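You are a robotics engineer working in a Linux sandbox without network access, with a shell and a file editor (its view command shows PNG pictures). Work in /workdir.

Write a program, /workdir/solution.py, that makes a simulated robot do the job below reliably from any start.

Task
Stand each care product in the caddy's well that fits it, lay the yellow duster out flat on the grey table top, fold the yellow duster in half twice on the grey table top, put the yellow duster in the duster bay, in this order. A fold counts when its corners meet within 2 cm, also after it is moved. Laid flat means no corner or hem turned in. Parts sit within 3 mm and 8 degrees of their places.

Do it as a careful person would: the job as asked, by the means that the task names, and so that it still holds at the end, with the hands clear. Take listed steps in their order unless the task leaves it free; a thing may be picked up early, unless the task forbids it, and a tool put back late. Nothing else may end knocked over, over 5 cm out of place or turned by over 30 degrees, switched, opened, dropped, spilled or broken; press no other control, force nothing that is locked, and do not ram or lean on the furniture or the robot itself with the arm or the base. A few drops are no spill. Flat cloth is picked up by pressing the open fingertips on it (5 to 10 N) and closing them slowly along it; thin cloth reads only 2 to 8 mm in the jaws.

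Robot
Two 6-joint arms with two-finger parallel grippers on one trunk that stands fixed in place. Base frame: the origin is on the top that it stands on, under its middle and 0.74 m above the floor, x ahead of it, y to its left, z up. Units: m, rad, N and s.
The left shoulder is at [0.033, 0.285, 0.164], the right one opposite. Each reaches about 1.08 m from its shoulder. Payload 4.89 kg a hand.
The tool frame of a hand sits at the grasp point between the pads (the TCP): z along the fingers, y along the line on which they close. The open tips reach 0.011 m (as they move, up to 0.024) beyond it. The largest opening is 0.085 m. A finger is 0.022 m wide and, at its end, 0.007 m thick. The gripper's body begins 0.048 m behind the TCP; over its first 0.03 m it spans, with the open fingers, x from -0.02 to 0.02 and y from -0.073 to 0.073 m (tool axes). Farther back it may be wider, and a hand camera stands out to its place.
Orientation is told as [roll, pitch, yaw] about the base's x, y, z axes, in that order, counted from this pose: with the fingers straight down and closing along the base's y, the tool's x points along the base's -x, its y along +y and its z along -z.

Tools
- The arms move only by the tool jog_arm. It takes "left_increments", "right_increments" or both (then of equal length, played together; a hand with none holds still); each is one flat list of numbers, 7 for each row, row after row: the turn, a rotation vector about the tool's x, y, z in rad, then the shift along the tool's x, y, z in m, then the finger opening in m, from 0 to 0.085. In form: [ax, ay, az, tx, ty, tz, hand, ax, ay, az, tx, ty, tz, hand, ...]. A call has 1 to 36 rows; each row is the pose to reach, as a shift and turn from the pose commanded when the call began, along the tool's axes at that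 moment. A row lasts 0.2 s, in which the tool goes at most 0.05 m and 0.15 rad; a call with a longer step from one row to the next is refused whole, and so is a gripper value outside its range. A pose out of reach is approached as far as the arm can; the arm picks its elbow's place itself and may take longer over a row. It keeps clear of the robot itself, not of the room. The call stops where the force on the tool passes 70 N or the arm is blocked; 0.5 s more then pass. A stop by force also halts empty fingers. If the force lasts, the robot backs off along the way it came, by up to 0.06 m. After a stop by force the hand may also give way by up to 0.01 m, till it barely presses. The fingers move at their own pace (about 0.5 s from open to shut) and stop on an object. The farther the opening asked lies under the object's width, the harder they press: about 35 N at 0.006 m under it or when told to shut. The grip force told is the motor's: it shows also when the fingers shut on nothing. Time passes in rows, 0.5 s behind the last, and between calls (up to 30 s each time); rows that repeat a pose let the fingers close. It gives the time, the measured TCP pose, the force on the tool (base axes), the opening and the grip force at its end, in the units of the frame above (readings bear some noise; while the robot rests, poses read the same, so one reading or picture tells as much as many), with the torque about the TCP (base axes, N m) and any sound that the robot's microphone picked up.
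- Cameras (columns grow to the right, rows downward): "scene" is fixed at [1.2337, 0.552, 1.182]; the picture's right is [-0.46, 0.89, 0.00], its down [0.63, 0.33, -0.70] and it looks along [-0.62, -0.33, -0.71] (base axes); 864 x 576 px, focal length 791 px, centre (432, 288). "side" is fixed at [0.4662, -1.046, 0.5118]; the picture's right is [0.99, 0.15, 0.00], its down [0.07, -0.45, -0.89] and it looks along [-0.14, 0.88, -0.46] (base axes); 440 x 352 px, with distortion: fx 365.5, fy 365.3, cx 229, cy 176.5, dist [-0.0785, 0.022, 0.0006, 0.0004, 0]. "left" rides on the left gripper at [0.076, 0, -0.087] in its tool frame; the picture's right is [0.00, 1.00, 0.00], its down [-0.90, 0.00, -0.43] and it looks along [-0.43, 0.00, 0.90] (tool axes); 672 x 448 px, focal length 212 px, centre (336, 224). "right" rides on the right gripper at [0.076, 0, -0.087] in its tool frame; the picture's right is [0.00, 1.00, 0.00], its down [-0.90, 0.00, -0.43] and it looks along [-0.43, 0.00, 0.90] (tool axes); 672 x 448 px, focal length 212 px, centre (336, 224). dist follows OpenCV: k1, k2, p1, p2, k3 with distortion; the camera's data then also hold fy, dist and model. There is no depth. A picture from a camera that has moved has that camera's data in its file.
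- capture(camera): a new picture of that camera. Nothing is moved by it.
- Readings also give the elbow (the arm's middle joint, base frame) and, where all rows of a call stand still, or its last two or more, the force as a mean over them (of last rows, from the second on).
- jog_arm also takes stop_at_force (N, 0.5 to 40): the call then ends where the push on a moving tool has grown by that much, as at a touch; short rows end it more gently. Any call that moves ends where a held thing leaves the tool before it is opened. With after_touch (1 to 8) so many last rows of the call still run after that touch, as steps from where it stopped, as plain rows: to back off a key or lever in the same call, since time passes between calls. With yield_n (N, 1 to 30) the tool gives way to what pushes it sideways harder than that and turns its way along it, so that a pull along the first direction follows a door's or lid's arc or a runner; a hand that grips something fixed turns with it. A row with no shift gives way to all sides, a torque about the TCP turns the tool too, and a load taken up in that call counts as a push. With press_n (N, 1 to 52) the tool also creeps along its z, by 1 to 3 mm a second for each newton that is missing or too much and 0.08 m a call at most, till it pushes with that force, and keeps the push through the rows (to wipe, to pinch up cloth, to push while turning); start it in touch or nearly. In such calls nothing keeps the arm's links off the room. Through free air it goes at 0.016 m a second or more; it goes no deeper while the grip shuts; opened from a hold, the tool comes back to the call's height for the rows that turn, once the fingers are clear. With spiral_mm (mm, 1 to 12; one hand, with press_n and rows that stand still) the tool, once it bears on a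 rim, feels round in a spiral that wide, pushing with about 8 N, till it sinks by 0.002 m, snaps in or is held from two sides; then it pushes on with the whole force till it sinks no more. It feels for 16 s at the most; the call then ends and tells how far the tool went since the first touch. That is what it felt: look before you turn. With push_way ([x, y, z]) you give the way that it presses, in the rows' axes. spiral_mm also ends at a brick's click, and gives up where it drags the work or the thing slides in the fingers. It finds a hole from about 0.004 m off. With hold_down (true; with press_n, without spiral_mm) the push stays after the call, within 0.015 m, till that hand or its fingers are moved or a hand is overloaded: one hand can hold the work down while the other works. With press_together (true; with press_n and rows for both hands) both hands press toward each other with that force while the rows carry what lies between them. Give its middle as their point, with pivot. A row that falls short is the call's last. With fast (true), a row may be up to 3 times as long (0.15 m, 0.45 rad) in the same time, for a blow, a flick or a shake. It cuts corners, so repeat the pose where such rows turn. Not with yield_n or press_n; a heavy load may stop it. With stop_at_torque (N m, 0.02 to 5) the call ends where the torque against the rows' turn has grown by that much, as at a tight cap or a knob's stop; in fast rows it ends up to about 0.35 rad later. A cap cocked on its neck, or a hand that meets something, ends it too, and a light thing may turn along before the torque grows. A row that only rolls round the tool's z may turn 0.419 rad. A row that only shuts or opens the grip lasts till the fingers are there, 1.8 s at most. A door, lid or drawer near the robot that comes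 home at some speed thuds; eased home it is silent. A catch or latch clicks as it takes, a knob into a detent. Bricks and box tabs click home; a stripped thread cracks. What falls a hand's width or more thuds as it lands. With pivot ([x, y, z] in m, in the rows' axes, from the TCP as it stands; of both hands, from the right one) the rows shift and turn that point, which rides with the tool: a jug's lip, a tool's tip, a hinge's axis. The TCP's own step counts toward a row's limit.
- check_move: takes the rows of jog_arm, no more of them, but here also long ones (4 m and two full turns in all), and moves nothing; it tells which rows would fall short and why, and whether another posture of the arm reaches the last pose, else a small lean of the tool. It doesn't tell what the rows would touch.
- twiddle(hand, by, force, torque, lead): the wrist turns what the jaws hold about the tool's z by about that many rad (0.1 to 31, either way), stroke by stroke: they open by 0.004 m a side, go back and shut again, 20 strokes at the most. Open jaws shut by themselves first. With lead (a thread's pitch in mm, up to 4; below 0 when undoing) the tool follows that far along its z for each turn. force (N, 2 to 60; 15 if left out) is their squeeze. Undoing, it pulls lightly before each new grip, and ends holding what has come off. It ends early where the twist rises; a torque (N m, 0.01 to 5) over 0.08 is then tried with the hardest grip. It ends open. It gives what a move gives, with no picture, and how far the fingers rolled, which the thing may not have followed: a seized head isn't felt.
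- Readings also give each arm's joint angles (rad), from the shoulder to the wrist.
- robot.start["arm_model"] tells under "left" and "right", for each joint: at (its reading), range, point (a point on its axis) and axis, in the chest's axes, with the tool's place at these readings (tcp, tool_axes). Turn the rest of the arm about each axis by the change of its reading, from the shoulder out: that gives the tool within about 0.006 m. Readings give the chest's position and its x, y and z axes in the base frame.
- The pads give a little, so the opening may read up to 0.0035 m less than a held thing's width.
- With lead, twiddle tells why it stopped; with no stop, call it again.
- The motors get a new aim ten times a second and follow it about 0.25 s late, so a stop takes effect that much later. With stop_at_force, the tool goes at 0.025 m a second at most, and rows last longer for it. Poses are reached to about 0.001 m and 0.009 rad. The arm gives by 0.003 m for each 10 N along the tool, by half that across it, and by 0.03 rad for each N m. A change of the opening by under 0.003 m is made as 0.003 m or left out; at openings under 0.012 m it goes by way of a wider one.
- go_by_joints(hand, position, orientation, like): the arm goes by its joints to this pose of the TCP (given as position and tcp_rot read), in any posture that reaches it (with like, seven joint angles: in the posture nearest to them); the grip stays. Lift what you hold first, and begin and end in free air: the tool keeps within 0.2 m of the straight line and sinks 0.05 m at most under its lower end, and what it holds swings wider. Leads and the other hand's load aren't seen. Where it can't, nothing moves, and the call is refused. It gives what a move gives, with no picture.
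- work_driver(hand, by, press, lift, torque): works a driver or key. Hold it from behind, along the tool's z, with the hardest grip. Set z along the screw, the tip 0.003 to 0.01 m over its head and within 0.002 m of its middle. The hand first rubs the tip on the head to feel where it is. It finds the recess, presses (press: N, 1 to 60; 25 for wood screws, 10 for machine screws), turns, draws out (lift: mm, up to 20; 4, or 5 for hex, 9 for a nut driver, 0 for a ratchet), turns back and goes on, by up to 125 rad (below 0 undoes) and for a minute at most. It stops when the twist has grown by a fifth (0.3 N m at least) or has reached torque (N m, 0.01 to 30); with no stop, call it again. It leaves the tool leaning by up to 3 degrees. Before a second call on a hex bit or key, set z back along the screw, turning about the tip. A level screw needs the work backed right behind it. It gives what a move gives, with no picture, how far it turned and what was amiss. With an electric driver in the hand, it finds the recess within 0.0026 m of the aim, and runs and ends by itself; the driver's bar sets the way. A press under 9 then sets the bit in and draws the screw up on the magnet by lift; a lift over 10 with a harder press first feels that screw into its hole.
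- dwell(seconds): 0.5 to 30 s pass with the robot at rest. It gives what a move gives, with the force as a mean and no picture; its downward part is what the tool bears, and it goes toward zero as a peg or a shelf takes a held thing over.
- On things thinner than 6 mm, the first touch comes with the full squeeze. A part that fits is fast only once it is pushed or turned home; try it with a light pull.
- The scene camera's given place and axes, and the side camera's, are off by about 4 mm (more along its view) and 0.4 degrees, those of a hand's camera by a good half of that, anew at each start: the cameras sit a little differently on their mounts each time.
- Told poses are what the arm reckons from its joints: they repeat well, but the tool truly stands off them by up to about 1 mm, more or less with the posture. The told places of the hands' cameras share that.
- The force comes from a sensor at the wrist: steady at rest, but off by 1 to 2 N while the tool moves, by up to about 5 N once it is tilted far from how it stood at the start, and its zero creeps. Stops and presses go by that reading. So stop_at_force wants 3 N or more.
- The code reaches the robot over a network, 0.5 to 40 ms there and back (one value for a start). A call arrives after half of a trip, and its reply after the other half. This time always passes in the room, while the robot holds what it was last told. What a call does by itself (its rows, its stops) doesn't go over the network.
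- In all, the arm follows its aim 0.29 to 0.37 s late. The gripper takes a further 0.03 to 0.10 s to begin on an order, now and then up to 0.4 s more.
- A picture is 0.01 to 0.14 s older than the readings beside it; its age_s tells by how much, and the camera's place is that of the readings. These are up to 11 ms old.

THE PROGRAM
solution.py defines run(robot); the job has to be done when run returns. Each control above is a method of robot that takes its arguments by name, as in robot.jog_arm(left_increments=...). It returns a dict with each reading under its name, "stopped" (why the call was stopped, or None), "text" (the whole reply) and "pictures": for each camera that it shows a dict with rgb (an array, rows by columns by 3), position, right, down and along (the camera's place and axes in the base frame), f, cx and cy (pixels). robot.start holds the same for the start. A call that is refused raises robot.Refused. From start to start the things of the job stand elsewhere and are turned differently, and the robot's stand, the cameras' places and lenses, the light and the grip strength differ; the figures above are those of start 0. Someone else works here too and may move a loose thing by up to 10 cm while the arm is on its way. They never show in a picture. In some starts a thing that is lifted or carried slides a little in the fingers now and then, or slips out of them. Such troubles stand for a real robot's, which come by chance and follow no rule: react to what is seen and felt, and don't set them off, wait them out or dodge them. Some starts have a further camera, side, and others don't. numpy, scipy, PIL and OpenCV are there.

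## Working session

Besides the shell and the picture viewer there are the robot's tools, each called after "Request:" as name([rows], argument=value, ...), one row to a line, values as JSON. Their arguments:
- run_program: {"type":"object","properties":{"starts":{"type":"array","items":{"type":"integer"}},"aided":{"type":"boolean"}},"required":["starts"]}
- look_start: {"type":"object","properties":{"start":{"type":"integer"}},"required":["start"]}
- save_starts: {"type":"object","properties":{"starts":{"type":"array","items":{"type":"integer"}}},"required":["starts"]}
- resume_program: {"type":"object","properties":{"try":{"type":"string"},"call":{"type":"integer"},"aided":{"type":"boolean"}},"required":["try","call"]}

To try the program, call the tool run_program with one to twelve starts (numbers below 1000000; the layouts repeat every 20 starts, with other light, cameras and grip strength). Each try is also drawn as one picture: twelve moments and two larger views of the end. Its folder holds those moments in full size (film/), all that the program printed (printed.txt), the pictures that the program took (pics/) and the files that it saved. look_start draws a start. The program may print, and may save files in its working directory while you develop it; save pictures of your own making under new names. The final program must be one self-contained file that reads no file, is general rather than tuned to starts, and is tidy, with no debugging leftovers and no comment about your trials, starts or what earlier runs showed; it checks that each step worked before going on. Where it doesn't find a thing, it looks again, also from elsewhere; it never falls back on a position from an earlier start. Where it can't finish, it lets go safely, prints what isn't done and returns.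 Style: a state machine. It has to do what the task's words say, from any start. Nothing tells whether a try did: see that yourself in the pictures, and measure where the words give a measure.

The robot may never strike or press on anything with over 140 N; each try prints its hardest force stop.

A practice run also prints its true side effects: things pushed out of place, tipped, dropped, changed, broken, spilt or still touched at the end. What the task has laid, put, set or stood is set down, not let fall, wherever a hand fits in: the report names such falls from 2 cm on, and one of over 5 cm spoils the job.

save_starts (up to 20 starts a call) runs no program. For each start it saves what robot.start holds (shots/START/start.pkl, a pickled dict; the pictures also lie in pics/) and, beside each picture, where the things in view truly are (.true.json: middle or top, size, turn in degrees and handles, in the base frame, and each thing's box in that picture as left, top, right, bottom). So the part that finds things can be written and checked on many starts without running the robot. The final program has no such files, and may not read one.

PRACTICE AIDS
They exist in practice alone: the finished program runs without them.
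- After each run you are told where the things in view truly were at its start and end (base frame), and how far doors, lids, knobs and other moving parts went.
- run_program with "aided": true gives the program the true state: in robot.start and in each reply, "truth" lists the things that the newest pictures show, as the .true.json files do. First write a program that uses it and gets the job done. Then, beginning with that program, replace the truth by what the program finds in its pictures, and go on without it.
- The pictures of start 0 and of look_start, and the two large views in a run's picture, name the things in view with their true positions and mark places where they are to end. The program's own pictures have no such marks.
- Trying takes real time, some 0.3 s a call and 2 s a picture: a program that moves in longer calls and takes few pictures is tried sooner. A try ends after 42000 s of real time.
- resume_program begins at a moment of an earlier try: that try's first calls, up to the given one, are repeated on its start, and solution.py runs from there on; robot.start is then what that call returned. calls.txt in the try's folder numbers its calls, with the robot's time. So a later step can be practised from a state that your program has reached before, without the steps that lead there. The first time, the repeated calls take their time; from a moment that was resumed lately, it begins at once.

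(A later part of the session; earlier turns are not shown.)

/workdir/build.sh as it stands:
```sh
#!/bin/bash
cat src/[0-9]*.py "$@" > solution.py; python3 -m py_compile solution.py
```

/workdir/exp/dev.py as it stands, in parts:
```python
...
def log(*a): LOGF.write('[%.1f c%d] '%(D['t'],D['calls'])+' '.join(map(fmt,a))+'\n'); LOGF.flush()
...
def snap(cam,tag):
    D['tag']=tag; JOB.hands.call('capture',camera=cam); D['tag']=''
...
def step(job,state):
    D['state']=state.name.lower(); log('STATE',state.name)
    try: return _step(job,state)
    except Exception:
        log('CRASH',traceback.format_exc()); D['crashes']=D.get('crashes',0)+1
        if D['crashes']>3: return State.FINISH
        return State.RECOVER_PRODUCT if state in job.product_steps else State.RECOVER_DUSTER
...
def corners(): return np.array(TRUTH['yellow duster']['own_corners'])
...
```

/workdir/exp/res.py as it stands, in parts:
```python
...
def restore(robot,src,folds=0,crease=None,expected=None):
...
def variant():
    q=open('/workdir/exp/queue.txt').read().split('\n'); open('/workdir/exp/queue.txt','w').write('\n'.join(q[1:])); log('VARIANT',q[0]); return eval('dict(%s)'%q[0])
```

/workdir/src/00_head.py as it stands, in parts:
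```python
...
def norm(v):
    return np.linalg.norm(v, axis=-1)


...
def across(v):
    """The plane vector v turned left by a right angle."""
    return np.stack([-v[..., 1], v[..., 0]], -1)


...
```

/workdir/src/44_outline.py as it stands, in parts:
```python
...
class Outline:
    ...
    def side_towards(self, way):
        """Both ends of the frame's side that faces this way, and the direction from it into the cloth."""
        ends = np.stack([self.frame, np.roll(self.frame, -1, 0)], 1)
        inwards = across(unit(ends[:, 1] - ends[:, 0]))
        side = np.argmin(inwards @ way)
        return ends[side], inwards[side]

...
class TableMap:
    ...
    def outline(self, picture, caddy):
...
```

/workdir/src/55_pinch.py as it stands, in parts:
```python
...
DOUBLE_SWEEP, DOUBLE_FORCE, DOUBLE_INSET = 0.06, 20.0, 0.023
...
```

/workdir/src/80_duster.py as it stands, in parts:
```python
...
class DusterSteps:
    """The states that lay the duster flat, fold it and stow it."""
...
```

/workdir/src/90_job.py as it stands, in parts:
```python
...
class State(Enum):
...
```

```bash
cd /workdir; for r in 027 028 029; do echo "== $r"; tail -40 runs/${r}_start4/log.txt | cut -c1-200; done
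```

```text
== 027
[0.0 c0] VARIANT sweep=.05,bow=.9,lean=.3,high=.004
[442.4 c0] RESTORED [0.2802, 0.4287, 0.0] 0.002 [[-0.099, -0.499], [0.601, 0.701]] {'left': array([-0.00213954,  0.00041861,  0.0003075 ,  0.00170024,  0.00038455,
       -0.00516504]), 'right': array([-0.00060992, -0.00045757, -0.00153412,  0.00057245,  0.00019976,
       -0.00030067])}
[442.4 c0] STATE INSPECT
[443.4 c1]   jog 1   l [0.5002, 0.5003, 0.4, 0.005, -0.001, -0.002] w 0.0852 F [-0.4, -0.4, 0.1] r [0.3824, -0.0005, 0.3087, -0.003, 0.002, 0.002] w 0.0852 F [1.5, -0.1, 0.2]
[443.4 c2]   cap 1 right inspect
[443.4 c2]   find 0.4s area 0.536 cut 0.00 sides [332.0, 164.0, 331.0, 162.0] dent 3 corners [[[0.287, -0.168], 90], [[0.45, -0.164], 92], [[0.447, 0.167], 87], [[0.283, 0.165], 90]] TRUE 0.5 0.007 [[
[443.4 c2]   lies_flat 0.0s False
[443.4 c2] STATE FOLD
[443.4 c2]   best_plan 0.4s [[left, [0.3079, -0.0011], [0.009, -1.0], -0.3, [0.3007, -0.0012, 0.0266, 0.009, -0.3, -0.0], [0.3129, 0.0741, 0.0312, 0.0, -0.3, -0.9]], [right, [0.4251, -0.0001], [0.009,
[450.0 c3]   jog 24   l [0.3022, -0.0011, 0.096, 0.014, -0.3, 0.007] w 0.0503 F [-0.3, 0.6, 0.6] r [0.4329, -0.0003, 0.0963, 3.1532, -0.302, -0.003] w 0.0503 F [1.9, 0.0, 1.9]
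[450.0 c4]   cap 2 left fold
[450.0 c4]   changed 0.0s 0.0
[451.4 c5]   jog 2   l [0.3033, -0.0008, 0.0262, 0.014, -0.3, 0.005] w 0.0503 F [0.0, 1.1, 2.9] r [0.4324, -0.0005, 0.0259, 3.1522, -0.3, 0.002] w 0.0503 F [1.1, -0.2, 0.9]
[464.2 c6]   jog 11 {'press_n': 20, 'push_way': [0.29552020666133955, 2.168404344971009e-19, 0.9553364891256059]}  l [0.3031, -0.0016, 0.0284, 0.012, -0.311, -0.009] w 0.0053 F [3.8, -1.2, 13.8] r [0.
[464.2 c7]   cap 3 right fold_pinched
[464.2 c7] RESULT pinched w [5.3, 4.8] gap 287 [[14, -20, 0], [2, 23, 0], [2, 24, 0], [16, -20, -1]]
[467.9 c8]   jog 10   l [0.3096, -0.1846, 0.1985, 0.002, -0.304, 0.002] w 0.0024 F [0.2, 0.7, 0.2] r [0.4401, -0.1855, 0.2005, 3.1432, -0.3, 0.002] w 0.0041 F [1.1, -0.2, 1.1]
[467.9 c8]   draw_taut 0.0s [[0.0, 0.0, 0.0], [0.0, 0.0, 0.0]]
[467.9 c9]   cap 4 scene fold_hanging
[467.9 c9] RESULT hanging w [2.4, 4.1] gap 140 [[25, 31, 1], [65, -37, 1], [-59, 3, 51], [-31, 3, 30]]
[471.8 c10]   jog 12  stopped in row 12 (left hand): the arm was blocked (forearm on something outside); the commanded pose is now the measured one l [0.3096, 0.045, 0.0632, 0.003, -0.309, -0.702] w 0
[471.8 c10] PRINT fold: stopped in row 12 (left hand): the arm was blocked (forearm on something outside); the commanded pose is now the measured one
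[471.8 c11]   cap 5 scene fold_after
[471.8 c11] RESULT folded gap 150 [[37, 7, 1], [68, -48, 4], [-62, 26, 1], [-42, 16, 1]]
== 028
[0.0 c0] VARIANT sweep=.042,bow=.9,lean=.3,high=.004
[442.4 c0] RESTORED [0.2802, 0.4287, 0.0] 0.002 [[-0.099, -0.499], [0.601, 0.701]] {'left': array([-0.00213954,  0.00041861,  0.0003075 ,  0.00170024,  0.00038455,
       -0.00516504]), 'right': array([-0.00060992, -0.00045757, -0.00153412,  0.00057245,  0.00019976,
       -0.00030067])}
[442.4 c0] STATE INSPECT
[443.4 c1]   jog 1   l [0.5002, 0.5004, 0.4, 0.005, -0.001, -0.002] w 0.0852 F [-0.7, -0.5, 0.2] r [0.3822, -0.0005, 0.3085, -0.003, 0.002, 0.0] w 0.0852 F [1.5, -0.4, 0.3]
[443.4 c2]   cap 1 right inspect
[443.4 c2]   find 0.4s area 0.536 cut 0.00 sides [332.0, 165.0, 331.0, 162.0] dent 3 corners [[[0.287, -0.168], 90], [[0.45, -0.164], 92], [[0.447, 0.167], 87], [[0.283, 0.165], 89]] TRUE 0.5 0.007 [[
[443.4 c2]   lies_flat 0.0s False
[443.4 c2] STATE FOLD
[443.4 c2]   best_plan 1.0s [[left, [0.4251, -0.0001], [-0.0087, 1.0], -0.3, [0.4323, -0.0001, 0.0266, -3.1329, -0.3, -0.0], [0.4541, 0.0631, 0.0312, -1.5708, -0.3, -0.9]], [right, [0.3079, -0.0011], 
[450.5 c3]   jog 24   l [0.4333, 0.0003, 0.0955, -3.133, -0.297, -0.005] w 0.0417 F [0.3, 0.4, 0.5] r [0.3018, -0.0017, 0.0967, 0.009, -0.297, 0.002] w 0.0423 F [1.7, -0.3, -0.6]
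[450.5 c4]   cap 2 left fold
[450.5 c4]   changed 0.0s 0.0288
[451.9 c5]   jog 2   l [0.4332, 0.0003, 0.0266, -3.131, -0.299, -0.004] w 0.0417 F [-0.5, 0.0, 1.0] r [0.3021, -0.002, 0.0276, 0.009, -0.297, 0.002] w 0.0423 F [1.2, -0.4, 0.3]
[455.4 c6]   jog 11 {'press_n': 20, 'push_way': [0.29552020666133955, 0.0, 0.9553364891256061]}  l [0.4352, -0.0002, 0.0278, -3.131, -0.296, -0.002] w 0.0036 F [-5.0, 1.1, 22.4] r [0.3021, -0.0003, 0.
[455.4 c7]   cap 3 right fold_pinched
[455.4 c7] RESULT pinched w [3.6, 3.6] gap 290 [[6, -17, 0], [-3, 21, 0], [-8, 31, -1], [5, -20, -1]]
[459.1 c8]   jog 15   l [0.1932, 0.0655, 0.2039, -1.571, -0.299, -0.003] w 0.0032 F [0.7, -0.3, -1.2] r [0.1941, -0.067, 0.2026, 1.573, -0.296, 0.0] w 0.0032 F [1.2, 1.3, 0.7]
[459.1 c8]   draw_taut 0.0s [[0.0, 0.0, 0.0], [0.0, 0.0, 0.0]]
[459.1 c9]   cap 4 scene fold_hanging
[459.1 c9] RESULT hanging w [3.2, 3.2] gap 25 [[-10, 1, 31], [10, 8, 31], [9, -6, 45], [-10, -2, 43]]
[462.3 c10]   jog 12   l [0.4525, 0.0637, 0.0291, -1.567, -0.3, -0.899] w 0.0032 F [-0.9, -0.6, -0.2] r [0.4532, -0.064, 0.0283, 1.567, -0.298, 0.903] w 0.0036 F [-0.1, 1.7, 2.9]
[462.3 c11]   cap 5 right fold_laid
[468.8 c12]   jog 4   l [0.4523, 0.0635, 0.0293, -1.567, -0.3, -0.901] w 0.0201 F [-1.3, 1.9, 0.8] r [0.4531, -0.0642, 0.0283, 1.567, -0.298, 0.904] w 0.0204 F [-0.2, -1.2, 3.8]
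[470.1 c13]   jog 3   l [0.5144, 0.0787, 0.0771, -1.567, -0.3, -0.899] w 0.0204 F [-1.2, 1.7, -0.4] r [0.5157, -0.0794, 0.0757, 1.567, -0.298, 0.903] w 0.0204 F [0.5, -1.1, 2.3]
[470.1 c14]   cap 6 scene fold_after
[470.1 c14] RESULT folded gap 25 [[-7, 0, 2], [-4, 9, 1], [13, -10, 1], [-3, 0, 4]]
== 029
[0.0 c0] VARIANT sweep=.08,bow=.9,lean=.3,high=.004
[442.4 c0] RESTORED [0.2802, 0.4287, 0.0] 0.002 [[-0.099, -0.499], [0.601, 0.701]] {'left': array([-0.00213954,  0.00041861,  0.0003075 ,  0.00170024,  0.00038455,
       -0.00516504]), 'right': array([-0.00060992, -0.00045757, -0.00153412,  0.00057245,  0.00019976,
       -0.00030067])}
[442.4 c0] STATE INSPECT
[443.4 c1]   jog 1   l [0.5002, 0.5003, 0.4, 0.005, -0.001, -0.002] w 0.0852 F [-0.4, -0.4, 0.1] r [0.3824, -0.0005, 0.3087, -0.003, 0.002, 0.002] w 0.0852 F [1.5, -0.1, 0.2]
[443.4 c2]   cap 1 right inspect
[443.4 c2]   find 0.4s area 0.536 cut 0.00 sides [332.0, 164.0, 331.0, 162.0] dent 3 corners [[[0.287, -0.168], 90], [[0.45, -0.164], 92], [[0.447, 0.167], 87], [[0.283, 0.165], 90]] TRUE 0.5 0.007 [[
[443.4 c2]   lies_flat 0.0s False
[443.4 c2] STATE FOLD
[443.4 c2]   best_plan 1.0s [[left, [0.4251, -0.0001], [-0.009, 1.0], -0.3, [0.4323, -0.0, 0.0266, -3.1326, -0.3, -0.0], [0.4351, 0.0631, 0.0312, -1.5708, -0.3, -0.9]], [right, [0.3079, -0.0011], [-0.
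[450.6 c3]   jog 24   l [0.4332, 0.0006, 0.0955, -3.133, -0.3, 0.0] w 0.0804 F [0.0, 0.7, 0.4] r [0.3012, -0.0015, 0.0967, 0.014, -0.295, -0.001] w 0.0804 F [1.7, -0.6, -0.4]
[450.6 c4]   cap 2 left fold
[450.6 c4]   changed 0.0s 0.028
[452.0 c5]   jog 2   l [0.4303, 0.0007, 0.0174, -3.129, -0.302, -0.002] w 0.0804 F [-0.7, 0.1, 1.7] r [0.3049, -0.0013, 0.0182, 0.014, -0.302, -0.003] w 0.0804 F [1.2, -1.0, 1.0]
[456.7 c6]   jog 11 {'press_n': 20, 'push_way': [0.29552020666133955, 2.168404344971009e-19, 0.9553364891256059]}  l [0.4357, -0.0004, 0.0279, -3.126, -0.291, 0.002] w 0.0053 F [-1.1, -0.5, 19.8] r [0
[456.7 c7]   cap 3 right fold_pinched
[456.7 c7] RESULT pinched w [5.3, 4.4] gap 250 [[0, -45, 0], [1, 34, 0], [0, 36, 0], [3, -43, -1]]
[460.4 c8]   jog 15   l [0.1738, 0.0657, 0.1841, -1.571, -0.297, 0.0] w 0.0041 F [0.8, 0.6, -1.3] r [0.1752, -0.0666, 0.1847, 1.569, -0.304, 0.0] w 0.0044 F [1.7, 0.5, 1.5]
[460.4 c8]   draw_taut 0.0s [[0.0, 0.0, 0.0], [0.0, 0.0, 0.0]]
[460.4 c9]   cap 4 scene fold_hanging
[460.4 c9] RESULT hanging w [4.1, 4.4] gap 35 [[-7, -6, 31], [12, 6, 28], [15, 1, 31], [-20, 0, 36]]
[463.5 c10]   jog 12   l [0.4327, 0.0634, 0.029, -1.567, -0.3, -0.904] w 0.0041 F [-0.9, 0.5, -0.3] r [0.4337, -0.0635, 0.0296, 1.571, -0.298, 0.902] w 0.0044 F [1.0, 0.3, 3.2]
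[463.5 c11]   cap 5 right fold_laid
[470.1 c12]   jog 4   l [0.4326, 0.0637, 0.029, -1.567, -0.3, -0.904] w 0.0201 F [-1.6, 2.3, 1.4] r [0.4339, -0.0638, 0.0294, 1.571, -0.298, 0.902] w 0.0204 F [1.2, -1.2, 2.9]
[471.3 c13]   jog 3   l [0.4954, 0.0793, 0.0762, -1.567, -0.3, -0.899] w 0.0201 F [-0.9, 1.7, -0.4] r [0.4967, -0.0789, 0.077, 1.571, -0.298, 0.902] w 0.0204 F [0.4, -1.5, 2.0]
[471.3 c14]   cap 6 scene fold_after
[471.3 c14] RESULT folded gap 10 [[-3, -2, 2], [-2, 5, 1], [5, -2, 1], [-1, 0, 5]]
```

```bash
cd /workdir; cat exp/dev.py; cat exp/d62.py; cat exp/res.py; cat exp/x16.py; cat exp/x15.py; cat exp/x12.py
```

```text
# ======== development wrapper
import pickle, os, re, traceback
LOGF=open('log.txt','a'); TRUTH={}; D=dict(n=0,state='start',tag='',t=0.0,calls=0)
START=int((re.findall(r'start(\d+)',os.getcwd()) or [0])[-1])
def fmt(x):
    if isinstance(x,(np.ndarray,float,np.floating)): return str(np.round(x,4).tolist())
    if isinstance(x,Product): return '%s@%s y%.2f t%.2f'%(x.kind.name,fmt(x.origin),x.yaw,x.tilt)
    if isinstance(x,Kind): return x.name
    if isinstance(x,(list,tuple)): return '['+', '.join(map(fmt,x))+']'
    return str(x)
def log(*a): LOGF.write('[%.1f c%d] '%(D['t'],D['calls'])+' '.join(map(fmt,a))+'\n'); LOGF.flush()
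def print(*a): log('PRINT',*a); __import__('builtins').print(*a)
NAMES={'beeswax tin':'beeswax tin','paint pot':'touch-up paint pot','filler stick':'wax filler stick','scratch pen':'scratch pen','glue bottle':'glue bottle','oil bottle':'oak oil bottle','wax brush':'wax brush'}
_call=Hands.call
def call(H,name,**a):
    r=_call(H,name,**a); D['t']=H.reading['time']; D['calls']+=1
    for t in r.get('truth') or []: TRUTH[t['name']]=t
    if name=='capture':
        cam=a['camera']; p=dict(r['pictures'][cam]); D['n']+=1; tag=(D['state']+('_'+D['tag'] if D['tag'] else '')).replace(' ','_')
        arms=joined(*(whole(H.arm[h].body(H.pose(h),min(max(H.width(h),0),OPEN))) for h in HANDS))
        p.update(cam=cam,tag=tag,truth=dict(TRUTH),poses={h:H.pose(h) for h in HANDS},widths={h:H.width(h) for h in HANDS},time=D['t'],arms=arms,mount=JOB.scene.mounts.get(cam),marks=None)
        p['png']=cv2.imencode('.png',p.pop('rgb')[:,:,::-1])[1]
        pickle.dump(p,open('cap_%03d_%s.pkl'%(D['n'],tag),'wb')); log('  cap',D['n'],cam,tag)
    elif name=='jog_arm':
        hs=[h for h in HANDS if h+'_increments' in a]; o={k:v for k,v in a.items() if 'increments' not in k}
        log('  jog',len(a[hs[0]+'_increments'])//7,o or '',r['stopped'] or '',*[x for h in hs for x in (h[0],H.pose(h),'w',float(H.width(h)),'F',np.round(H.reading[h+'_wrist_force'],1))])
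    return r
Hands.call=call
def snap(cam,tag):
    D['tag']=tag; JOB.hands.call('capture',camera=cam); D['tag']=''
def traced_fn(owner,name,show):
    f=getattr(owner,name) if owner else globals()[name]
    def g(*a,**k):
        t=time.process_time(); r=f(*a,**k); s=show(r,*a)
        if s is not None: log(' ',name,'%.1fs'%(time.process_time()-t),*s)
        return r
    setattr(owner,name,g) if owner else globals().__setitem__(name,g)
def truth_of(kind):
    t=TRUTH.get(NAMES[kind.name]); return t and (t['centre'],t['foot_top_z'],t['tilt'])
traced_fn(Scene,'note',lambda r,s,p:(p,'true',truth_of(p.kind)))
traced_fn(Scene,'forget',lambda r,s,k:None)
traced_fn(Scene,'find',lambda r,s,*a:(a[1:],'missing',s.missing))
traced_fn(Scene,'refit_caddy',lambda r,s,*a:(r,s.caddy.origin,s.caddy.yaw))
traced_fn(None,'calibrate',lambda r,*a:(r[0].origin,r[1]*1000,r[2]))
traced_fn(None,'find_table',lambda r,*a:(r,))
traced_fn(None,'fit_held',lambda r,*a:(r[0],r[1],'true',truth_of(r[1].kind)))
traced_fn(None,'plan_transfer',lambda r,*a:(a[1].kind,r and (r.cost,r.hand,r.lean,r.pick,r.place)))
traced_fn(ProductSteps,'locate',lambda r,s,p,*a:(p,'->',r))
traced_fn(Scene,'review',lambda r,s,*a:('missing',s.missing) if s.missing else None)
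traced_fn(None,'best_plan',lambda r,*a:(r and [(h,p.place,p.inward,p.lean,q[2],q[-1]) for h,(p,q) in r.items()],))
traced_fn(DusterSteps,'changed',lambda r,*a:(float(r),))
traced_fn(DusterSteps,'draw_taut',lambda r,s:(list(r.values()),) if len(r)>1 else None)
traced_fn(DusterSteps,'lies_flat',lambda r,*a:(r,))
def show_outline(o,*a):
    d=TRUTH.get('yellow duster',{})
    if not o: return (None,)
    c=np.array(d.get('own_corners',np.zeros((4,3))))
    return ('area %.3f cut %.2f'%(o.area/SIDE**2,o.cut),'sides',(o.sides*1000).round(),'dent',round(o.dent*1000),'corners',[(k.place.round(3),round(math.degrees(k.angle))) for k in o.corners],'TRUE',d.get('lies_open'),d.get('top_z'),c,'pairs',(np.sort(norm(c[:,None]-c)[np.triu_indices(4,1)])*1000).round())
traced_fn(DusterSteps,'find',show_outline)
traced_fn(DusterSteps,'next_to_unfold',lambda r,s,*a:(r.name,[float(h[0]) for h in s.hems()[:3]]))
_fw=DusterSteps.folded_well
def folded_well(s,o):
    r=_fw(s,o); c=np.array(TRUTH['yellow duster']['own_corners']); d=np.sort(norm(c[:,None]-c)[np.triu_indices(4,1)]); gap=d[1] if s.folds==1 else d[-1]
    log('FOLDED?',s.folds,r,'gap',round(gap*1000),(c-c.mean(0))*1000); return gap<.03
if os.path.exists('/workdir/exp/TRUST_TRUTH'): DusterSteps.folded_well=folded_well
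_step=Job.step
def step(job,state):
    D['state']=state.name.lower(); log('STATE',state.name)
    try: return _step(job,state)
    except Exception:
        log('CRASH',traceback.format_exc()); D['crashes']=D.get('crashes',0)+1
        if D['crashes']>3: return State.FINISH
        return State.RECOVER_PRODUCT if state in job.product_steps else State.RECOVER_DUSTER
Job.step=step
def corners(): return np.array(TRUTH['yellow duster']['own_corners'])
def report(s,tag,c0=None):
    c=corners(); d=np.sort(norm(c[:,None]-c)[np.triu_indices(4,1)])
    log('RESULT',D['state'],s.folds,tag,'w',[round(s.hands.width(h)*1000,1) for h in s.plan or ()],'gap',round(1000*(d[1] if s.folds==0 else d[-1])),((c-(c.mean(0)*[1,1,0] if c0 is None else c0))*1000).round().astype(int).tolist())
_lay=DusterSteps.lay; _sweep=DusterSteps.sweep
def sweep(s):
    c0=corners(); _sweep(s)
    if D['state'] in ('fold','stow') and s.folds:
        for h in s.plan: snap(h,'pinched')
        report(s,'pinched',c0)
def lay(s,lacking):
    if D['state'] in ('fold','stow'): snap('scene','hanging'); report(s,'hanging')
    _lay(s,lacking)
    if D['state'] in ('fold','stow'):
        for h in s.plan: snap(h,'laid')
        report(s,'laid')
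DusterSteps.lay=lay; DusterSteps.sweep=sweep
def run(robot):
    global JOB
    for t in robot.start.get('truth') or []: TRUTH[t['name']]=t
    JOB=Job(robot); JOB.run(); D['state']='end'; snap('scene','')

# ======== cycles with close views
CAP=1120
def view(tag,target,out,away,high,pitch):
    H=JOB.hands; things=JOB.scene.things(); out=np.array(out,float); best=[]
    for hand in HANDS:
        pose=make_pose([0,0,0],bearing(-out),pitch); pose[:3]=at_height(np.array(target)+away*out,high)-tool_axes(pose)@CAMERA; pose=H.arm[hand].unwound(pose)
        b=H.arm[hand].body(pose,OPEN); g=H.gap(hand,pose[None],OPEN,things,H.parked[OTHER[hand]])[0]
        if g>0.004 and bottom(b['fingers'])>.025: best.append((norm(pose[:3]-H.aim[hand][:3])+.1*abs(pose[3]-H.aim[hand][3]),hand,pose))
    log('view',tag,len(best))
    for _,hand,pose in sorted(best,key=lambda b:b[0]):
        try:
            H.arrange({hand:moved(pose,z=max(pose[2],.12))},things); H.go({hand:pose}); D['tag']=tag; JOB.scene.see(hand); D['tag']=''; return True
        except Trouble as t: log('view trouble',t); H.rise(.14)
        finally: D['tag']=''
def views(s):
    c=corners().mean(0)[:2]; o=s.outline; u=-o.side_towards(s.crease)[1]; n=across(u)*np.sign((c-o.middle)@across(u)); bay=s.in_bay(o); H=JOB.hands
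    k=corners(); order=np.argsort(k[:,2]); a=k[order,:2]@u; b=k[order,:2]@n
    log('STACK','bay' if bay else 'table','order',order,'along',((a-a[1:3].mean())*1000).round(),'side',((b-b.mean())*1000).round(),'z',(k[order,2]*1000).round(),'gap',round(1000*norm(k[:,None]-k).max()),'sides',(o.sides*1000).round(),'dent',round(o.dent*1000),'u',u,'n',n,'len',round(1000*np.ptp(o.points@u)),'wid',round(1000*np.ptp(o.points@n)))
    if bay:
        any(view('top',c,w,.0,.155,0.) for w in (n,-u,u,-n))
        view('oblique',c,unit(n-u),.07,.11,-.45)
    else:
        any(view('top',c,w,.0,.14,0.) for w in (n,-u,u,-n))
        view('hem',c+.012*u,n,.06,.038,-1.0); H.rise(.12)
        view('tail',c-.012*n,-u,.06,.038,-1.0) or view('diag',c,unit(n-u),.06,.038,-1.0)
    H.rise(.14)
def folded_well(s,o):
    r=_fw(s,o); c=corners(); d=np.sort(norm(c[:,None]-c)[np.triu_indices(4,1)]); gap=d[1] if s.folds==1 else d[-1]
    log('FOLDED?',s.folds,r,'gap',round(gap*1000),(c-c.mean(0))*1000)
    if s.folds==2 and gap<.06: views(s)
    return gap<(.022 if s.folds==1 else .03)
DusterSteps.folded_well=folded_well
if START%2: STOW_DEPTH,STOW_FORCE=.030,8.
_step2=Job.step
def step(job,state):
    new=_step2(job,state); s=job.duster
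    if new is State.FINISH and s.stowed and D['t']<CAP-260:
        log('CYCLE'); s.folds,s.moves,s.stowed=0,[],False; return State.HANG
    if new in (State.HANG,State.OPEN_OUT) and D['t']>CAP-150 or new in (State.SPREAD,State.SMOOTH) and D['t']>CAP-80 or D['t']>CAP: return State.FINISH
    return new
Job.step=step
# resume harness: SRC names the run that tells caddy, table and mounts
import glob
class Wrapped:
    def __init__(s,robot):
        s.r=robot; s.Refused=robot.Refused; s.start=dict(robot.start)
        o=pickle.load(open('/workdir/shots/%d/start.pkl'%(START%20),'rb'))
        for key in o:
            if key not in s.start: s.start[key]=o[key]
    def __getattr__(s,n): return getattr(s.r,n)
def restore(robot,src,folds=0,crease=None,expected=None):
    global JOB
    JOB=Job(Wrapped(robot)); sc=JOB.scene; L=open('/workdir/runs/%s/log.txt'%src).read().splitlines()
    t=[l for l in L if ' find_table ' in l][-1]; sc.table=np.array(eval(t[t.index('[['):]))
    t=[l for l in L if 'refit_caddy' in l][-1].split('s ',1)[1].split(' ',1)[1]; sc.caddy=Caddy(np.array(eval(t[:t.index(']')+1])),float(t.split()[-1]))
    for f in sorted(glob.glob('/workdir/runs/%s/cap_*.pkl'%src))[20:60]:
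        c=pickle.load(open(f,'rb'))
        if c['cam'] in HANDS: sc.mounts[c['cam']]=c['mount']
    sc.seated=list(KINDS); d=JOB.duster; d.folds=folds; d.crease=None if crease is None else np.array(crease,float); d.expected=expected
    D['t']=JOB.hands.reading['time']; log('RESTORED',sc.caddy.origin,sc.caddy.yaw,sc.table,sc.mounts)
    return JOB
def go_on(state,until=99):
    for _ in range(until):
        if state is State.FINISH: break
        state=JOB.step(state)
    return state
def side(tag):
    for cam in ('scene','side'):
        try: snap(cam,tag)
        except Trouble: D['tag']=''
def variant():
    q=open('/workdir/exp/queue.txt').read().split('\n'); open('/workdir/exp/queue.txt','w').write('\n'.join(q[1:])); log('VARIANT',q[0]); return eval('dict(%s)'%q[0])
exec(open('/workdir/exp/x15.py').read().split('def run')[0])
def both(tag):
    for h in JOB.duster.plan: snap(h,tag)
def sweep(s):
    H=s.hands; c0=corners()
    if D['state']=='fold':
        for o,to,force in V['seeds']:
            rows,ops={},{}
            for h,(p,poses) in s.plan.items():
                r,op=replace(p,opening=o).sweep(poses[1,3]); keep=op>=to-1e-6; rows[h],ops[h]=np.vstack([r[keep],r[keep][-1:]]),np.append(op[keep],op[keep][-1])
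            H.go({h:[rows[h][0]+np.append(-.025*tool_axes(rows[h][0])[:,2],[0,0,0])] for h in rows},openings={h:o for h in rows}); H.go({h:rows[h][0] for h in rows})
            s.press(rows,ops,force); both('seed'); report(s,'seeded',c0)
            H.play({h:[moved(H.aim[h],(0,0,z)) for z in (.006,.012,.014)] for h in rows},{h:[to,to+.004,V['last']] for h in rows}); both('seedup'); report(s,'up',c0)
        s.plan={h:(replace(p,opening=V['last']),poses) for h,(p,poses) in s.plan.items()}
        H.go({h:moved(p.sweep(poses[1,3])[0][0],(0,0,.008)) for h,(p,poses) in s.plan.items()},openings={h:V['last'] for h in s.plan})
    _sweep(s); both('pinched'); report(s,'pinched',c0)
def run(robot):
    global V
    V=variant(); globals().update({k:v for k,v in V.items() if k.isupper()}); DusterSteps.sweep=sweep
    globals()['FOLD_WAYS']=(0,(((1,0),V.get('bow',.9),0),))
    restore(robot,'016_start4',1,(1,0),np.array([.365,0.])); s=JOB.duster
    st=JOB.step(State.INSPECT); st=JOB.step(st); st=JOB.step(st); log('RESULT calls',D['calls']); D['state']='peek'
    c=corners().mean(0); sg=np.sign(c[1]-TRUTH['yellow duster']['centre'][1])
    peek('hem',(c[0]+.11,c[1]),(0,sg),.09,.04,-1.0,('right',) if sg<0 else ('left',))
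def peek(tag,target,out,away,high,pitch,hands=HANDS):
    H=JOB.hands; things=JOB.scene.things()
    for hand in hands:
        pose=make_pose([0,0,0],bearing(-np.array(out,float)),pitch); pose[:3]=at_height(np.array(target)+away*np.array(out),high)-tool_axes(pose)@CAMERA; pose=H.arm[hand].unwound(pose)
        b=H.arm[hand].body(pose,OPEN); g=H.gap(hand,pose[None],OPEN,things,H.parked[OTHER[hand]])[0]; log('peek',hand,pose,g,bottom(b['fingers']))
        if g>0 and bottom(b['fingers'])>.02:
            try: H.arrange({hand:pose},things); D['tag']=tag; JOB.scene.see(hand); D['tag']=''; return
            except Trouble as t: log('trouble',t)
def run(robot):
    restore(robot,'016_start4',2,(1,0),np.array([.37,0.])); s=JOB.duster; D['state']='peek'
    peek('hem',(.42,-.085),(0,-1),.07,.04,-1.0,('right',))
    peek('front',(.45,0),(1,0),.08,.04,-.95,('left','right'))
    peek('fold1',(.42,.078),(0,1),.07,.04,-1.0,('left',))
def rel(tag,s,u=np.array([0,1.])):
    k=corners()
    o=ORDER; a=(k[o,:2]@u); b=k[o,:2]@across(u); m=a[1:3].mean(); a=a-m; b=b-b.mean()
    log('RESULT',tag,'w',[round(s.hands.width(h)*1000,1) for h in s.plan or ()],'at %.3f'%m,'along',(a*1000).round(),'side',(b*1000).round(),'z',(k[o,2]*1000).round(),'top',TRUTH['yellow duster']['top_z'],'gap',round(1000*norm(k[:,None]-k).max()))
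def stows(self, point, inward):
    pinch = Pinch(point + STOW_DEPTH * inward, inward, STOW_DEPTH + 0.008, step=FOLDED_THICKNESS, force=STOW_FORCE)
    heading = self.caddy.axes[:2, 1]
    end = self.caddy.to_base((*BAY_MIDDLE, 0))[:2] + V.get('far',.072) * heading
    way = trailing_way(pinch.place, -inward, heading, end, WALL_TOP + V.get('high',0.025), BAY_FLOOR + 0.003)
    for bow in (0.3, 0.15, 0.0):
        way[-2:, 4] = 0.5 * bow, bow
        yield 10 * (0.45 - bow), with_way([pinch], way)
def comb(back,length,force,inside=.022):
    H=JOB.hands; s=JOB.duster; hd=JOB.scene.caddy.axes[:2,1]; d=TRUTH['yellow duster']; c=corners()[ORDER[-1],:2]
    w=np.sign((np.array(d['centre'][:2])-c)@across(hd))*across(hd)
    front=max(np.array(d['corners'])[:,:2]@hd); start=c+(front-back-c@hd)*hd+inside*w
    pose=H.arm['left'].unwound(make_pose([*start,TIP+BAY_FLOOR+.008],bearing(hd)+V.get('sy',-1)*math.pi/2))
    H.arrange({'left':moved(pose,(0,0,.06))},JOB.scene.things(),{'left':0.0}); H.go({'left':pose}); s.plan={}
    op=np.clip(np.arange(-3,11)/10,0,1)*length
    H.play({'left':[moved(pose,(*-hd*o/2,tip_length(o)-TIP)) for o in op]},{'left':op},press_n=force); snap('side','combed'); rel('combed',s)
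    H.rise(.09); snap('side','risen'); rel('risen',s); s.plan=None
def run(robot):
    global V,ORDER
    V=variant(); globals().update({k:v for k,v in V.items() if k.isupper()})
    Workspace.stows=stows; ORDER=np.array([2,1,0,3]); DusterSteps.lay=_lay; DusterSteps.sweep=_sweep
    if V.get('bay'):
        restore(robot,'016_start4',2,(0,1),np.array([.44,.43])); s=JOB.duster; snap('left','')
    else:
        restore(robot,'016_start4',2,(1,0),np.array([.37,0.])); s=JOB.duster
        JOB.step(State.INSPECT); JOB.step(State.STOW); snap('side','stowed')
    rel('stowed',s); log('RESULT calls',D['calls'])
    for a in V['combs']: comb(*a)
    JOB.step(State.INSPECT); rel('end',s)
```

```bash
cd /workdir; cat > exp/x18.py <<'EOF'
def both(tag):
    for h in JOB.duster.plan: snap(h,tag)
def stack(s,tag):
    k=corners(); c=k.mean(0)[:2]; o=s.outline; u=-o.side_towards(s.crease)[1]; n=across(u)*np.sign((c-o.middle)@across(u))
    order=np.argsort(k[:,2]); a=k[order,:2]@u; b=k[order,:2]@n
    log('RESULT STACK',tag,'order',order,'along',((a-a[1:3].mean())*1000).round(),'side',((b-b.mean())*1000).round(),'z',(k[order,2]*1000).round(),'gap',round(1000*norm(k[:,None]-k).max()),'sides',(o.sides*1000).round(),'dent',round(o.dent*1000))
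def run(robot):
    global V
    V=variant(); globals().update({k:v for k,v in V.items() if k.isupper()}); DusterSteps.raise_ridge=lambda s:None
    globals()['FOLD_WAYS']=(0,(((1,0),V.get('bow',.9),0),)); globals()['FOUR_LAYERS']=0
    restore(robot,'016_start4',1,(1,0),np.array([.365,0.])); s=JOB.duster
    st=JOB.step(State.INSPECT)
    if V.get('off'):
        s.outline.frame=s.outline.frame+np.array(V['off'])
    st=JOB.step(st); st=JOB.step(st); log('RESULT calls',D['calls']); stack(s,'table')
EOF
cat > exp/queue.txt <<'EOF'
DOUBLE_SWEEP=.034,DOUBLE_FORCE=20.
DOUBLE_SWEEP=.034,DOUBLE_FORCE=10.
DOUBLE_SWEEP=.028,DOUBLE_FORCE=14.
EOF
./build.sh exp/dev.py exp/res.py exp/x18.py; cat exp/out.sh; grep -n "class Outline" -A45 src/44_outline.py
```

```text
for r in "$@"; do echo == $r; grep -h -E "VARIANT|RESULT|FOLDED|trouble|CRASH|PRINT" runs/${r}_start*/log.txt | cut -c1-220; ls runs/${r}_start* | grep cap_ | tr '\n' ' ' | sed 's/cap_//g;s/.pkl//g'; echo; done; python3 exp/t_stow.py "$@"; date
29:class Outline:
30-    """The duster's outline on the table, counterclockwise in even steps."""
31-    STEP = 0.002
32-
33-    def __init__(self, mask, unseen):
34-        contour = max(cv2.findContours(np.uint8(mask), cv2.RETR_EXTERNAL, cv2.CHAIN_APPROX_NONE)[0], key=len)
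35-        cells = contour[:, 0, ::-1]
36-        line = ndimage.gaussian_filter1d(MAP_CORNER + MAP_CELL * cells, 1.0, axis=0, mode="wrap")
37-        line = np.vstack([line, line[:1]])
38-        way = np.concatenate([[0], np.cumsum(norm(np.diff(line, axis=0)))])
39-        steps = np.arange(0, way[-1], self.STEP)
40-        self.points = np.stack([np.interp(steps, way, line[:, k]) for k in range(2)], -1)
41-        if dot(across(self.points), np.roll(self.points, -1, 0)).sum() < 0:
42-            self.points = self.points[::-1]
43-        self.area = mask.sum() * MAP_CELL ** 2
44-        self.middle = MAP[mask].mean(0)
45-        self.cut = cv2.dilate(np.uint8(unseen), disc(0.004))[tuple(cells.T)].mean()
46-        self.corners = self.find_corners()
47-
48-    def run(self, index, first, last):
49-        """The points from first to last (m) along the outline, counted from one of them."""
50-        steps = np.arange(round(abs(first) / self.STEP), round(abs(last) / self.STEP) + 1)
51-        return self.points[(index + int(np.sign(last)) * steps) % len(self.points)]
52-
53-    def edge(self, index, way):
54-        """The straight edge that leaves a point: a point on it, its direction and its length."""
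55-        near = self.run(index, 0.008, way * 0.04)
56-        heading = unit(near[-4:].mean(0) - near[:4].mean(0))
57-        points = self.run(index, 0.0, way * 1.6 * SIDE)
58-        chords = unit(points[5:] - points[0])
59-        bulge = np.tril(np.abs(across(chords) @ (points[5:] - points[0]).T)).max(1)
60-        bent = np.flatnonzero(bulge > 0.004 + 0.035 * norm(points[5:] - points[0]))
61-        end = points[5:][bent[0] - 1 if len(bent) else -1]
62-        return near.mean(0), heading, norm(end - points[0])
63-
64-    def find_corners(self):
65-        reach = round(0.016 / self.STEP)
66-        ahead, behind = (np.roll(self.points, k, 0) - self.points for k in (-reach, reach))
67-        bend = wrap(bearing(ahead) - bearing(-behind))
68-        peaks = (bend == ndimage.maximum_filter1d(bend, 2 * reach + 1, mode="wrap")) & (bend > 0.5)
69-        corners = []
70-        for index in np.flatnonzero(peaks):
71-            (a, u, m), (b, v, n) = self.edge(index, 1), self.edge(index, -1)
72-            place = self.points[index]
73-            if abs(across(u) @ v) > 0.5:
74-                crossing = a + u * (across(b - a) @ v) / (across(u) @ v)
```

Request:
resume_program(try="018_start4", call=251, aided=true)

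```text
start 4: the program ran to its end; ended at 473 s after 17 calls; force stops 0; side effects: none; picture: runs/063_start4/film.png
truly, at the start (base frame, m): oak oil bottle middle [0.12, -0.176, 0.053], turned -69.0 degrees; touch-up paint pot middle [0.313, -0.306, 0.03], turned 118.0 degrees; wax brush middle [0.2, -0.114, 0.053], turned 82.0 degrees; scratch pen middle [0.252, -0.201, 0.038], turned 115.0 degrees; beeswax tin middle [0.453, -0.138, 0.022], turned -169.0 degrees; glue bottle middle [0.37, -0.071, 0.044], turned 171.0 degrees; wax filler stick middle [0.487, -0.249, 0.03], turned 126.0 degrees; yellow duster middle [0.343, 0.08, 0.019], its own corners [[0.348, -0.016, 0.001], [0.301, 0.112, 0.004], [0.386, 0.199, 0.001], [0.392, 0.011, 0.001]], 28% lying open; grey table top top [0.25, 0.1, 0.0], turned 90.0 degrees; duster bay top [0.442, 0.43, 0.006], turned 90.0 degrees; oak caddy middle [0.385, 0.43, 0.017], turned 90.0 degrees
truly, at the end (base frame, m): oak oil bottle middle [0.251, 0.35, 0.059], turned -68.0 degrees; touch-up paint pot middle [0.254, 0.507, 0.036], turned 88.0 degrees; wax brush middle [0.243, 0.404, 0.059], turned 172.0 degrees; scratch pen middle [0.243, 0.449, 0.044], turned 85.0 degrees; beeswax tin middle [0.301, 0.43, 0.028], turned -168.0 degrees; glue bottle middle [0.311, 0.356, 0.05], turned 169.0 degrees; wax filler stick middle [0.312, 0.504, 0.036], turned 90.0 degrees; yellow duster middle [0.359, -0.013, 0.004], its own corners [[0.28, -0.092, 0.003], [0.282, -0.088, 0.002], [0.295, -0.097, 0.001], [0.284, -0.092, 0.005]], 27% lying open; grey table top top [0.25, 0.1, 0.0], turned 90.0 degrees; duster bay top [0.442, 0.43, 0.006], turned 90.0 degrees; oak caddy middle [0.385, 0.43,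 0.017], turned 90.0 degrees
```

```bash
cd /workdir; bash exp/out.sh 063
```

```text
== 063
[0.0 c0] VARIANT DOUBLE_SWEEP=.034,DOUBLE_FORCE=20.
[443.4 c2] FOLDED? 1 True gap 4 [[0.25, 165.5, -1.25], [0.25, -162.5, -1.25], [0.25, -165.5, 0.75], [-0.75, 162.5, 1.75]]
[459.1 c8] RESULT fold 1 pinched w [3.2, 4.1] gap 282 [[-10, -30, 0], [1, 16, 0], [-1, 19, -1], [-9, -30, -1]]
[462.9 c10] RESULT fold 1 hanging w [2.7, 3.6] gap 28 [[-11, -1, 22], [11, 6, 23], [13, -1, 30], [-14, -3, 33]]
[466.0 c13] RESULT fold 1 laid w [2.7, 3.6] gap 16 [[-5, 0, 3], [-3, 4, 2], [10, -5, 1], [-3, 1, 6]]
[472.8 c17] FOLDED? 2 True gap 16 [[-5.25, 0.25, 0.25], [-3.25, 4.25, -0.75], [9.75, -4.75, -1.75], [-1.25, 0.25, 2.25]]
[472.8 c17] RESULT calls 17
[472.8 c17] RESULT STACK table order [2, 1, 0, 3] along [14.0, 1.0, -1.0, 3.0] side [5.0, -4.0, -0.0, -0.0] z [1.0, 2.0, 3.0, 5.0] gap 16 sides [168.0, 171.0, 165.0, 167.0] dent 5
001_inspect 002_fold 003_fold_pinched 004_fold_pinched 005_fold_hanging 006_fold_laid 007_fold_laid 008_inspect 
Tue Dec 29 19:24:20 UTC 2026
```

```bash
cd /workdir; cat exp/queue.txt; ls runs | tail -3
```

```text
DOUBLE_SWEEP=.034,DOUBLE_FORCE=10.
DOUBLE_SWEEP=.028,DOUBLE_FORCE=14.
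062_start6
062_start9
063_start4
```

Request:
resume_program(try="018_start4", call=251, aided=true)

```text
start 4: the program ran to its end; ended at 474 s after 17 calls; force stops 0; side effects: none; picture: runs/064_start4/film.png
truly, at the start (base frame, m): oak oil bottle middle [0.12, -0.176, 0.053], turned -69.0 degrees; touch-up paint pot middle [0.313, -0.306, 0.03], turned 118.0 degrees; wax brush middle [0.2, -0.114, 0.053], turned 82.0 degrees; scratch pen middle [0.252, -0.201, 0.038], turned 115.0 degrees; beeswax tin middle [0.453, -0.138, 0.022], turned -169.0 degrees; glue bottle middle [0.37, -0.071, 0.044], turned 171.0 degrees; wax filler stick middle [0.487, -0.249, 0.03], turned 126.0 degrees; yellow duster middle [0.343, 0.08, 0.019], its own corners [[0.348, -0.016, 0.001], [0.301, 0.112, 0.004], [0.386, 0.199, 0.001], [0.392, 0.011, 0.001]], 28% lying open; grey table top top [0.25, 0.1, 0.0], turned 90.0 degrees; duster bay top [0.442, 0.43, 0.006], turned 90.0 degrees; oak caddy middle [0.385, 0.43, 0.017], turned 90.0 degrees
truly, at the end (base frame, m): oak oil bottle middle [0.251, 0.35, 0.059], turned -68.0 degrees; touch-up paint pot middle [0.254, 0.507, 0.036], turned 88.0 degrees; wax brush middle [0.243, 0.404, 0.059], turned 172.0 degrees; scratch pen middle [0.243, 0.449, 0.044], turned 85.0 degrees; beeswax tin middle [0.301, 0.43, 0.028], turned -168.0 degrees; glue bottle middle [0.311, 0.356, 0.05], turned 169.0 degrees; wax filler stick middle [0.312, 0.504, 0.036], turned 90.0 degrees; yellow duster middle [0.361, -0.007, 0.004], its own corners [[0.281, -0.086, 0.003], [0.284, -0.082, 0.001], [0.293, -0.09, 0.001], [0.286, -0.086, 0.006]], 26% lying open; grey table top top [0.25, 0.1, 0.0], turned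 90.0 degrees; duster bay top [0.442, 0.43, 0.006], turned 90.0 degrees; oak caddy middle [0.385, 0.43, 0.017], turned 90.0 degrees
```

```bash
cd /workdir; bash exp/out.sh 064; cat zp.py | head -30; cat zl.py | head -30
```

```text
== 064
[0.0 c0] VARIANT DOUBLE_SWEEP=.034,DOUBLE_FORCE=10.
[443.4 c2] FOLDED? 1 True gap 4 [[0.25, 165.5, -1.25], [0.25, -162.5, -1.25], [0.25, -165.5, 0.75], [-0.75, 162.5, 1.75]]
[454.7 c8] RESULT fold 1 pinched w [3.6, 3.2] gap 299 [[-1, -16, 0], [3, 13, 0], [1, 16, -1], [-2, -18, -1]]
[458.4 c10] RESULT fold 1 hanging w [2.7, 3.2] gap 39 [[-11, -2, 23], [15, 6, 26], [16, 1, 28], [-21, -5, 36]]
[461.6 c13] RESULT fold 1 laid w [2.7, 3.2] gap 13 [[-5, 0, 3], [-2, 3, 1], [8, -4, 1], [-2, 0, 7]]
[473.2 c17] FOLDED? 2 True gap 13 [[-5.0, 0.0, 0.25], [-2.0, 4.0, -1.75], [7.0, -4.0, -1.75], [0.0, 0.0, 3.25]]
[473.2 c17] RESULT calls 17
[473.2 c17] RESULT STACK table order [1, 2, 0, 3] along [-3.0, 6.0, -6.0, -1.0] side [-4.0, 4.0, -0.0, -0.0] z [1.0, 1.0, 3.0, 6.0] gap 13 sides [167.0, 171.0, 165.0, 165.0] dent 5
001_inspect 002_fold 003_fold_pinched 004_fold_pinched 005_fold_hanging 006_fold_laid 007_fold_laid 008_inspect 
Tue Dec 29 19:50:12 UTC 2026
"""zp.py RUN tag cols: zoom on the fingertips of the hem-side (near) hand"""
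import pickle,glob,cv2,numpy as np,sys,tools
ims=[];lab=[]
fs=sorted((f for r in sys.argv[1].split(',') for f in glob.glob(f'/workdir/runs/{r}_start*/cap_*_fold_{sys.argv[2]}.pkl')),key=lambda f:(f[14:17],int(f.split('start')[1].split('/')[0]),f))
for f in fs:
    c=pickle.load(open(f,'rb')); h=c['cam']; o='left' if h=='right' else 'right'
    if h not in c['poses']: continue
    K=np.array(c['truth']['yellow duster']['own_corners']).mean(0)
    if (np.linalg.norm(c['poses'][h][:2]-K[:2])>np.linalg.norm(c['poses'][o][:2]-K[:2]))!=(len(sys.argv)>4): continue
    if np.linalg.norm(c['poses'][h][:2]-c['poses'][o][:2])>.22: continue
    im=cv2.imdecode(c['png'],1)[:,:,::-1]; im=im[205:325,266:406]; im=(255*(im/255.)**.5).astype('u1')
    ims.append(cv2.resize(im,None,fx=2.8,fy=2.8,interpolation=cv2.INTER_CUBIC)[::-1]); lab.append(f[14:].replace('_start',' ').replace('/cap_',' #')[:11]+' w%.1f'%(1000*c['widths'][h]))
tools.grid(ims,int(sys.argv[3]),'v/g.png',lab)
"""zl.py run_start:cap ... : the plane of the cloth's edge in front of the fingers, to scale (grid 10 mm)"""
import pickle,glob,cv2,numpy as np,sys,tools
from scipy.spatial.transform import Rotation
ims=[];lab=[];res=.00016
for spec in sys.argv[2:]:
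    run,ns=spec.split(':')
    for n in ns.split(','):
        f=glob.glob('runs/%s/cap_%03d_*.pkl'%(run.replace('_','_start'),int(n)))[0]; c=pickle.load(open(f,'rb')); c['rgb']=cv2.imdecode(c['png'],1)[:,:,::-1].copy(); p=c['poses'][c['cam']]
        A=Rotation.from_euler('ZYX',p[3:]).as_matrix()@np.diag([-1,1,-1.]); tip=p[:3]+.0245*A[:,2]; y=A[:,1]*[1,1,0]; y/=np.linalg.norm(y); x=np.cross(y,[0,0,-1.]); o=tip*[1,1,0]+.021*x
        s=np.arange(-.04,.04,res); z=np.arange(.045,-.008,-res); P=o+s[None,:,None]*y+z[:,None,None]*np.array([0,0,1.]); uv=tools.proj(c,P).astype('f4')
        g=cv2.remap(c['rgb'],uv[...,0],uv[...,1],cv2.INTER_CUBIC); g=(255*(g/255.)**.5).astype('u1')
        for a in range(-40,41,10):
            for b in range(0,41,10): cv2.circle(g,(int((a/1000+.04)/res),int((.045-b/1000)/res)),1,(255,0,0),-1)
        ims.append(g); lab.append(spec.split(':')[0]+'#'+n+' '+c['tag']+' w%.1f'%(1000*c['widths'][c['cam']]))
tools.grid(ims,int(sys.argv[1]),'v/g.png',lab)
```

```bash
cd /workdir; python3 zl.py 4 063_4:3,4,6,7 064_4:3,4,6,7
```

```text
(no output)
```

View /workdir/v/g.png

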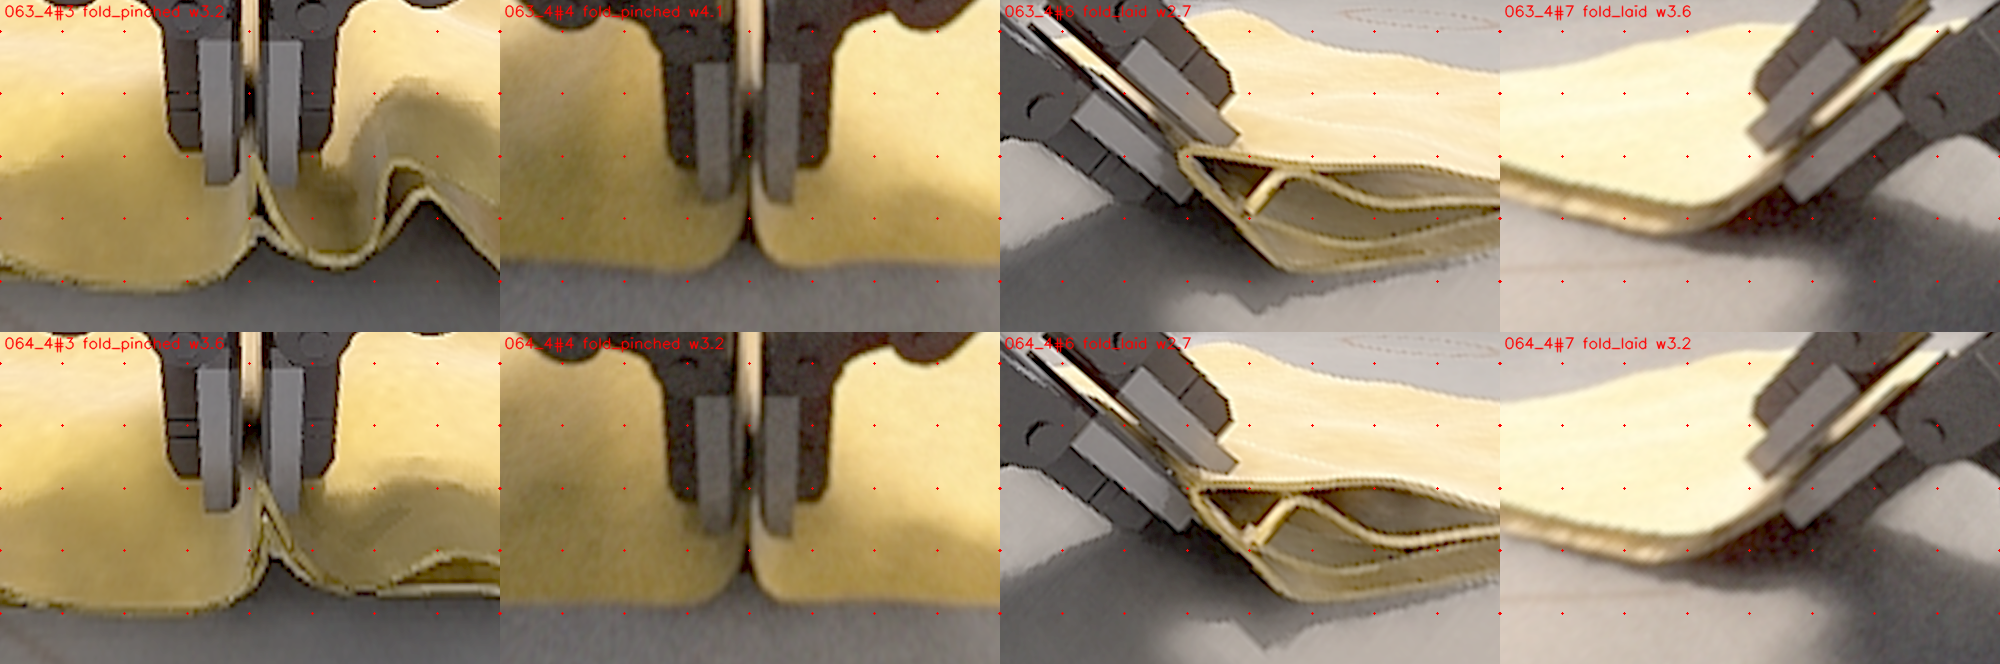

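```bash
cd /workdir; cat > exp/queue.txt <<'EOF'
DOUBLE_SWEEP=.030,DOUBLE_FORCE=12.
DOUBLE_SWEEP=.037,DOUBLE_FORCE=12.,off=(0,.004)
DOUBLE_SWEEP=.034,DOUBLE_FORCE=12.,off=(0,-.005)
EOF
```

```text
(no output)
```

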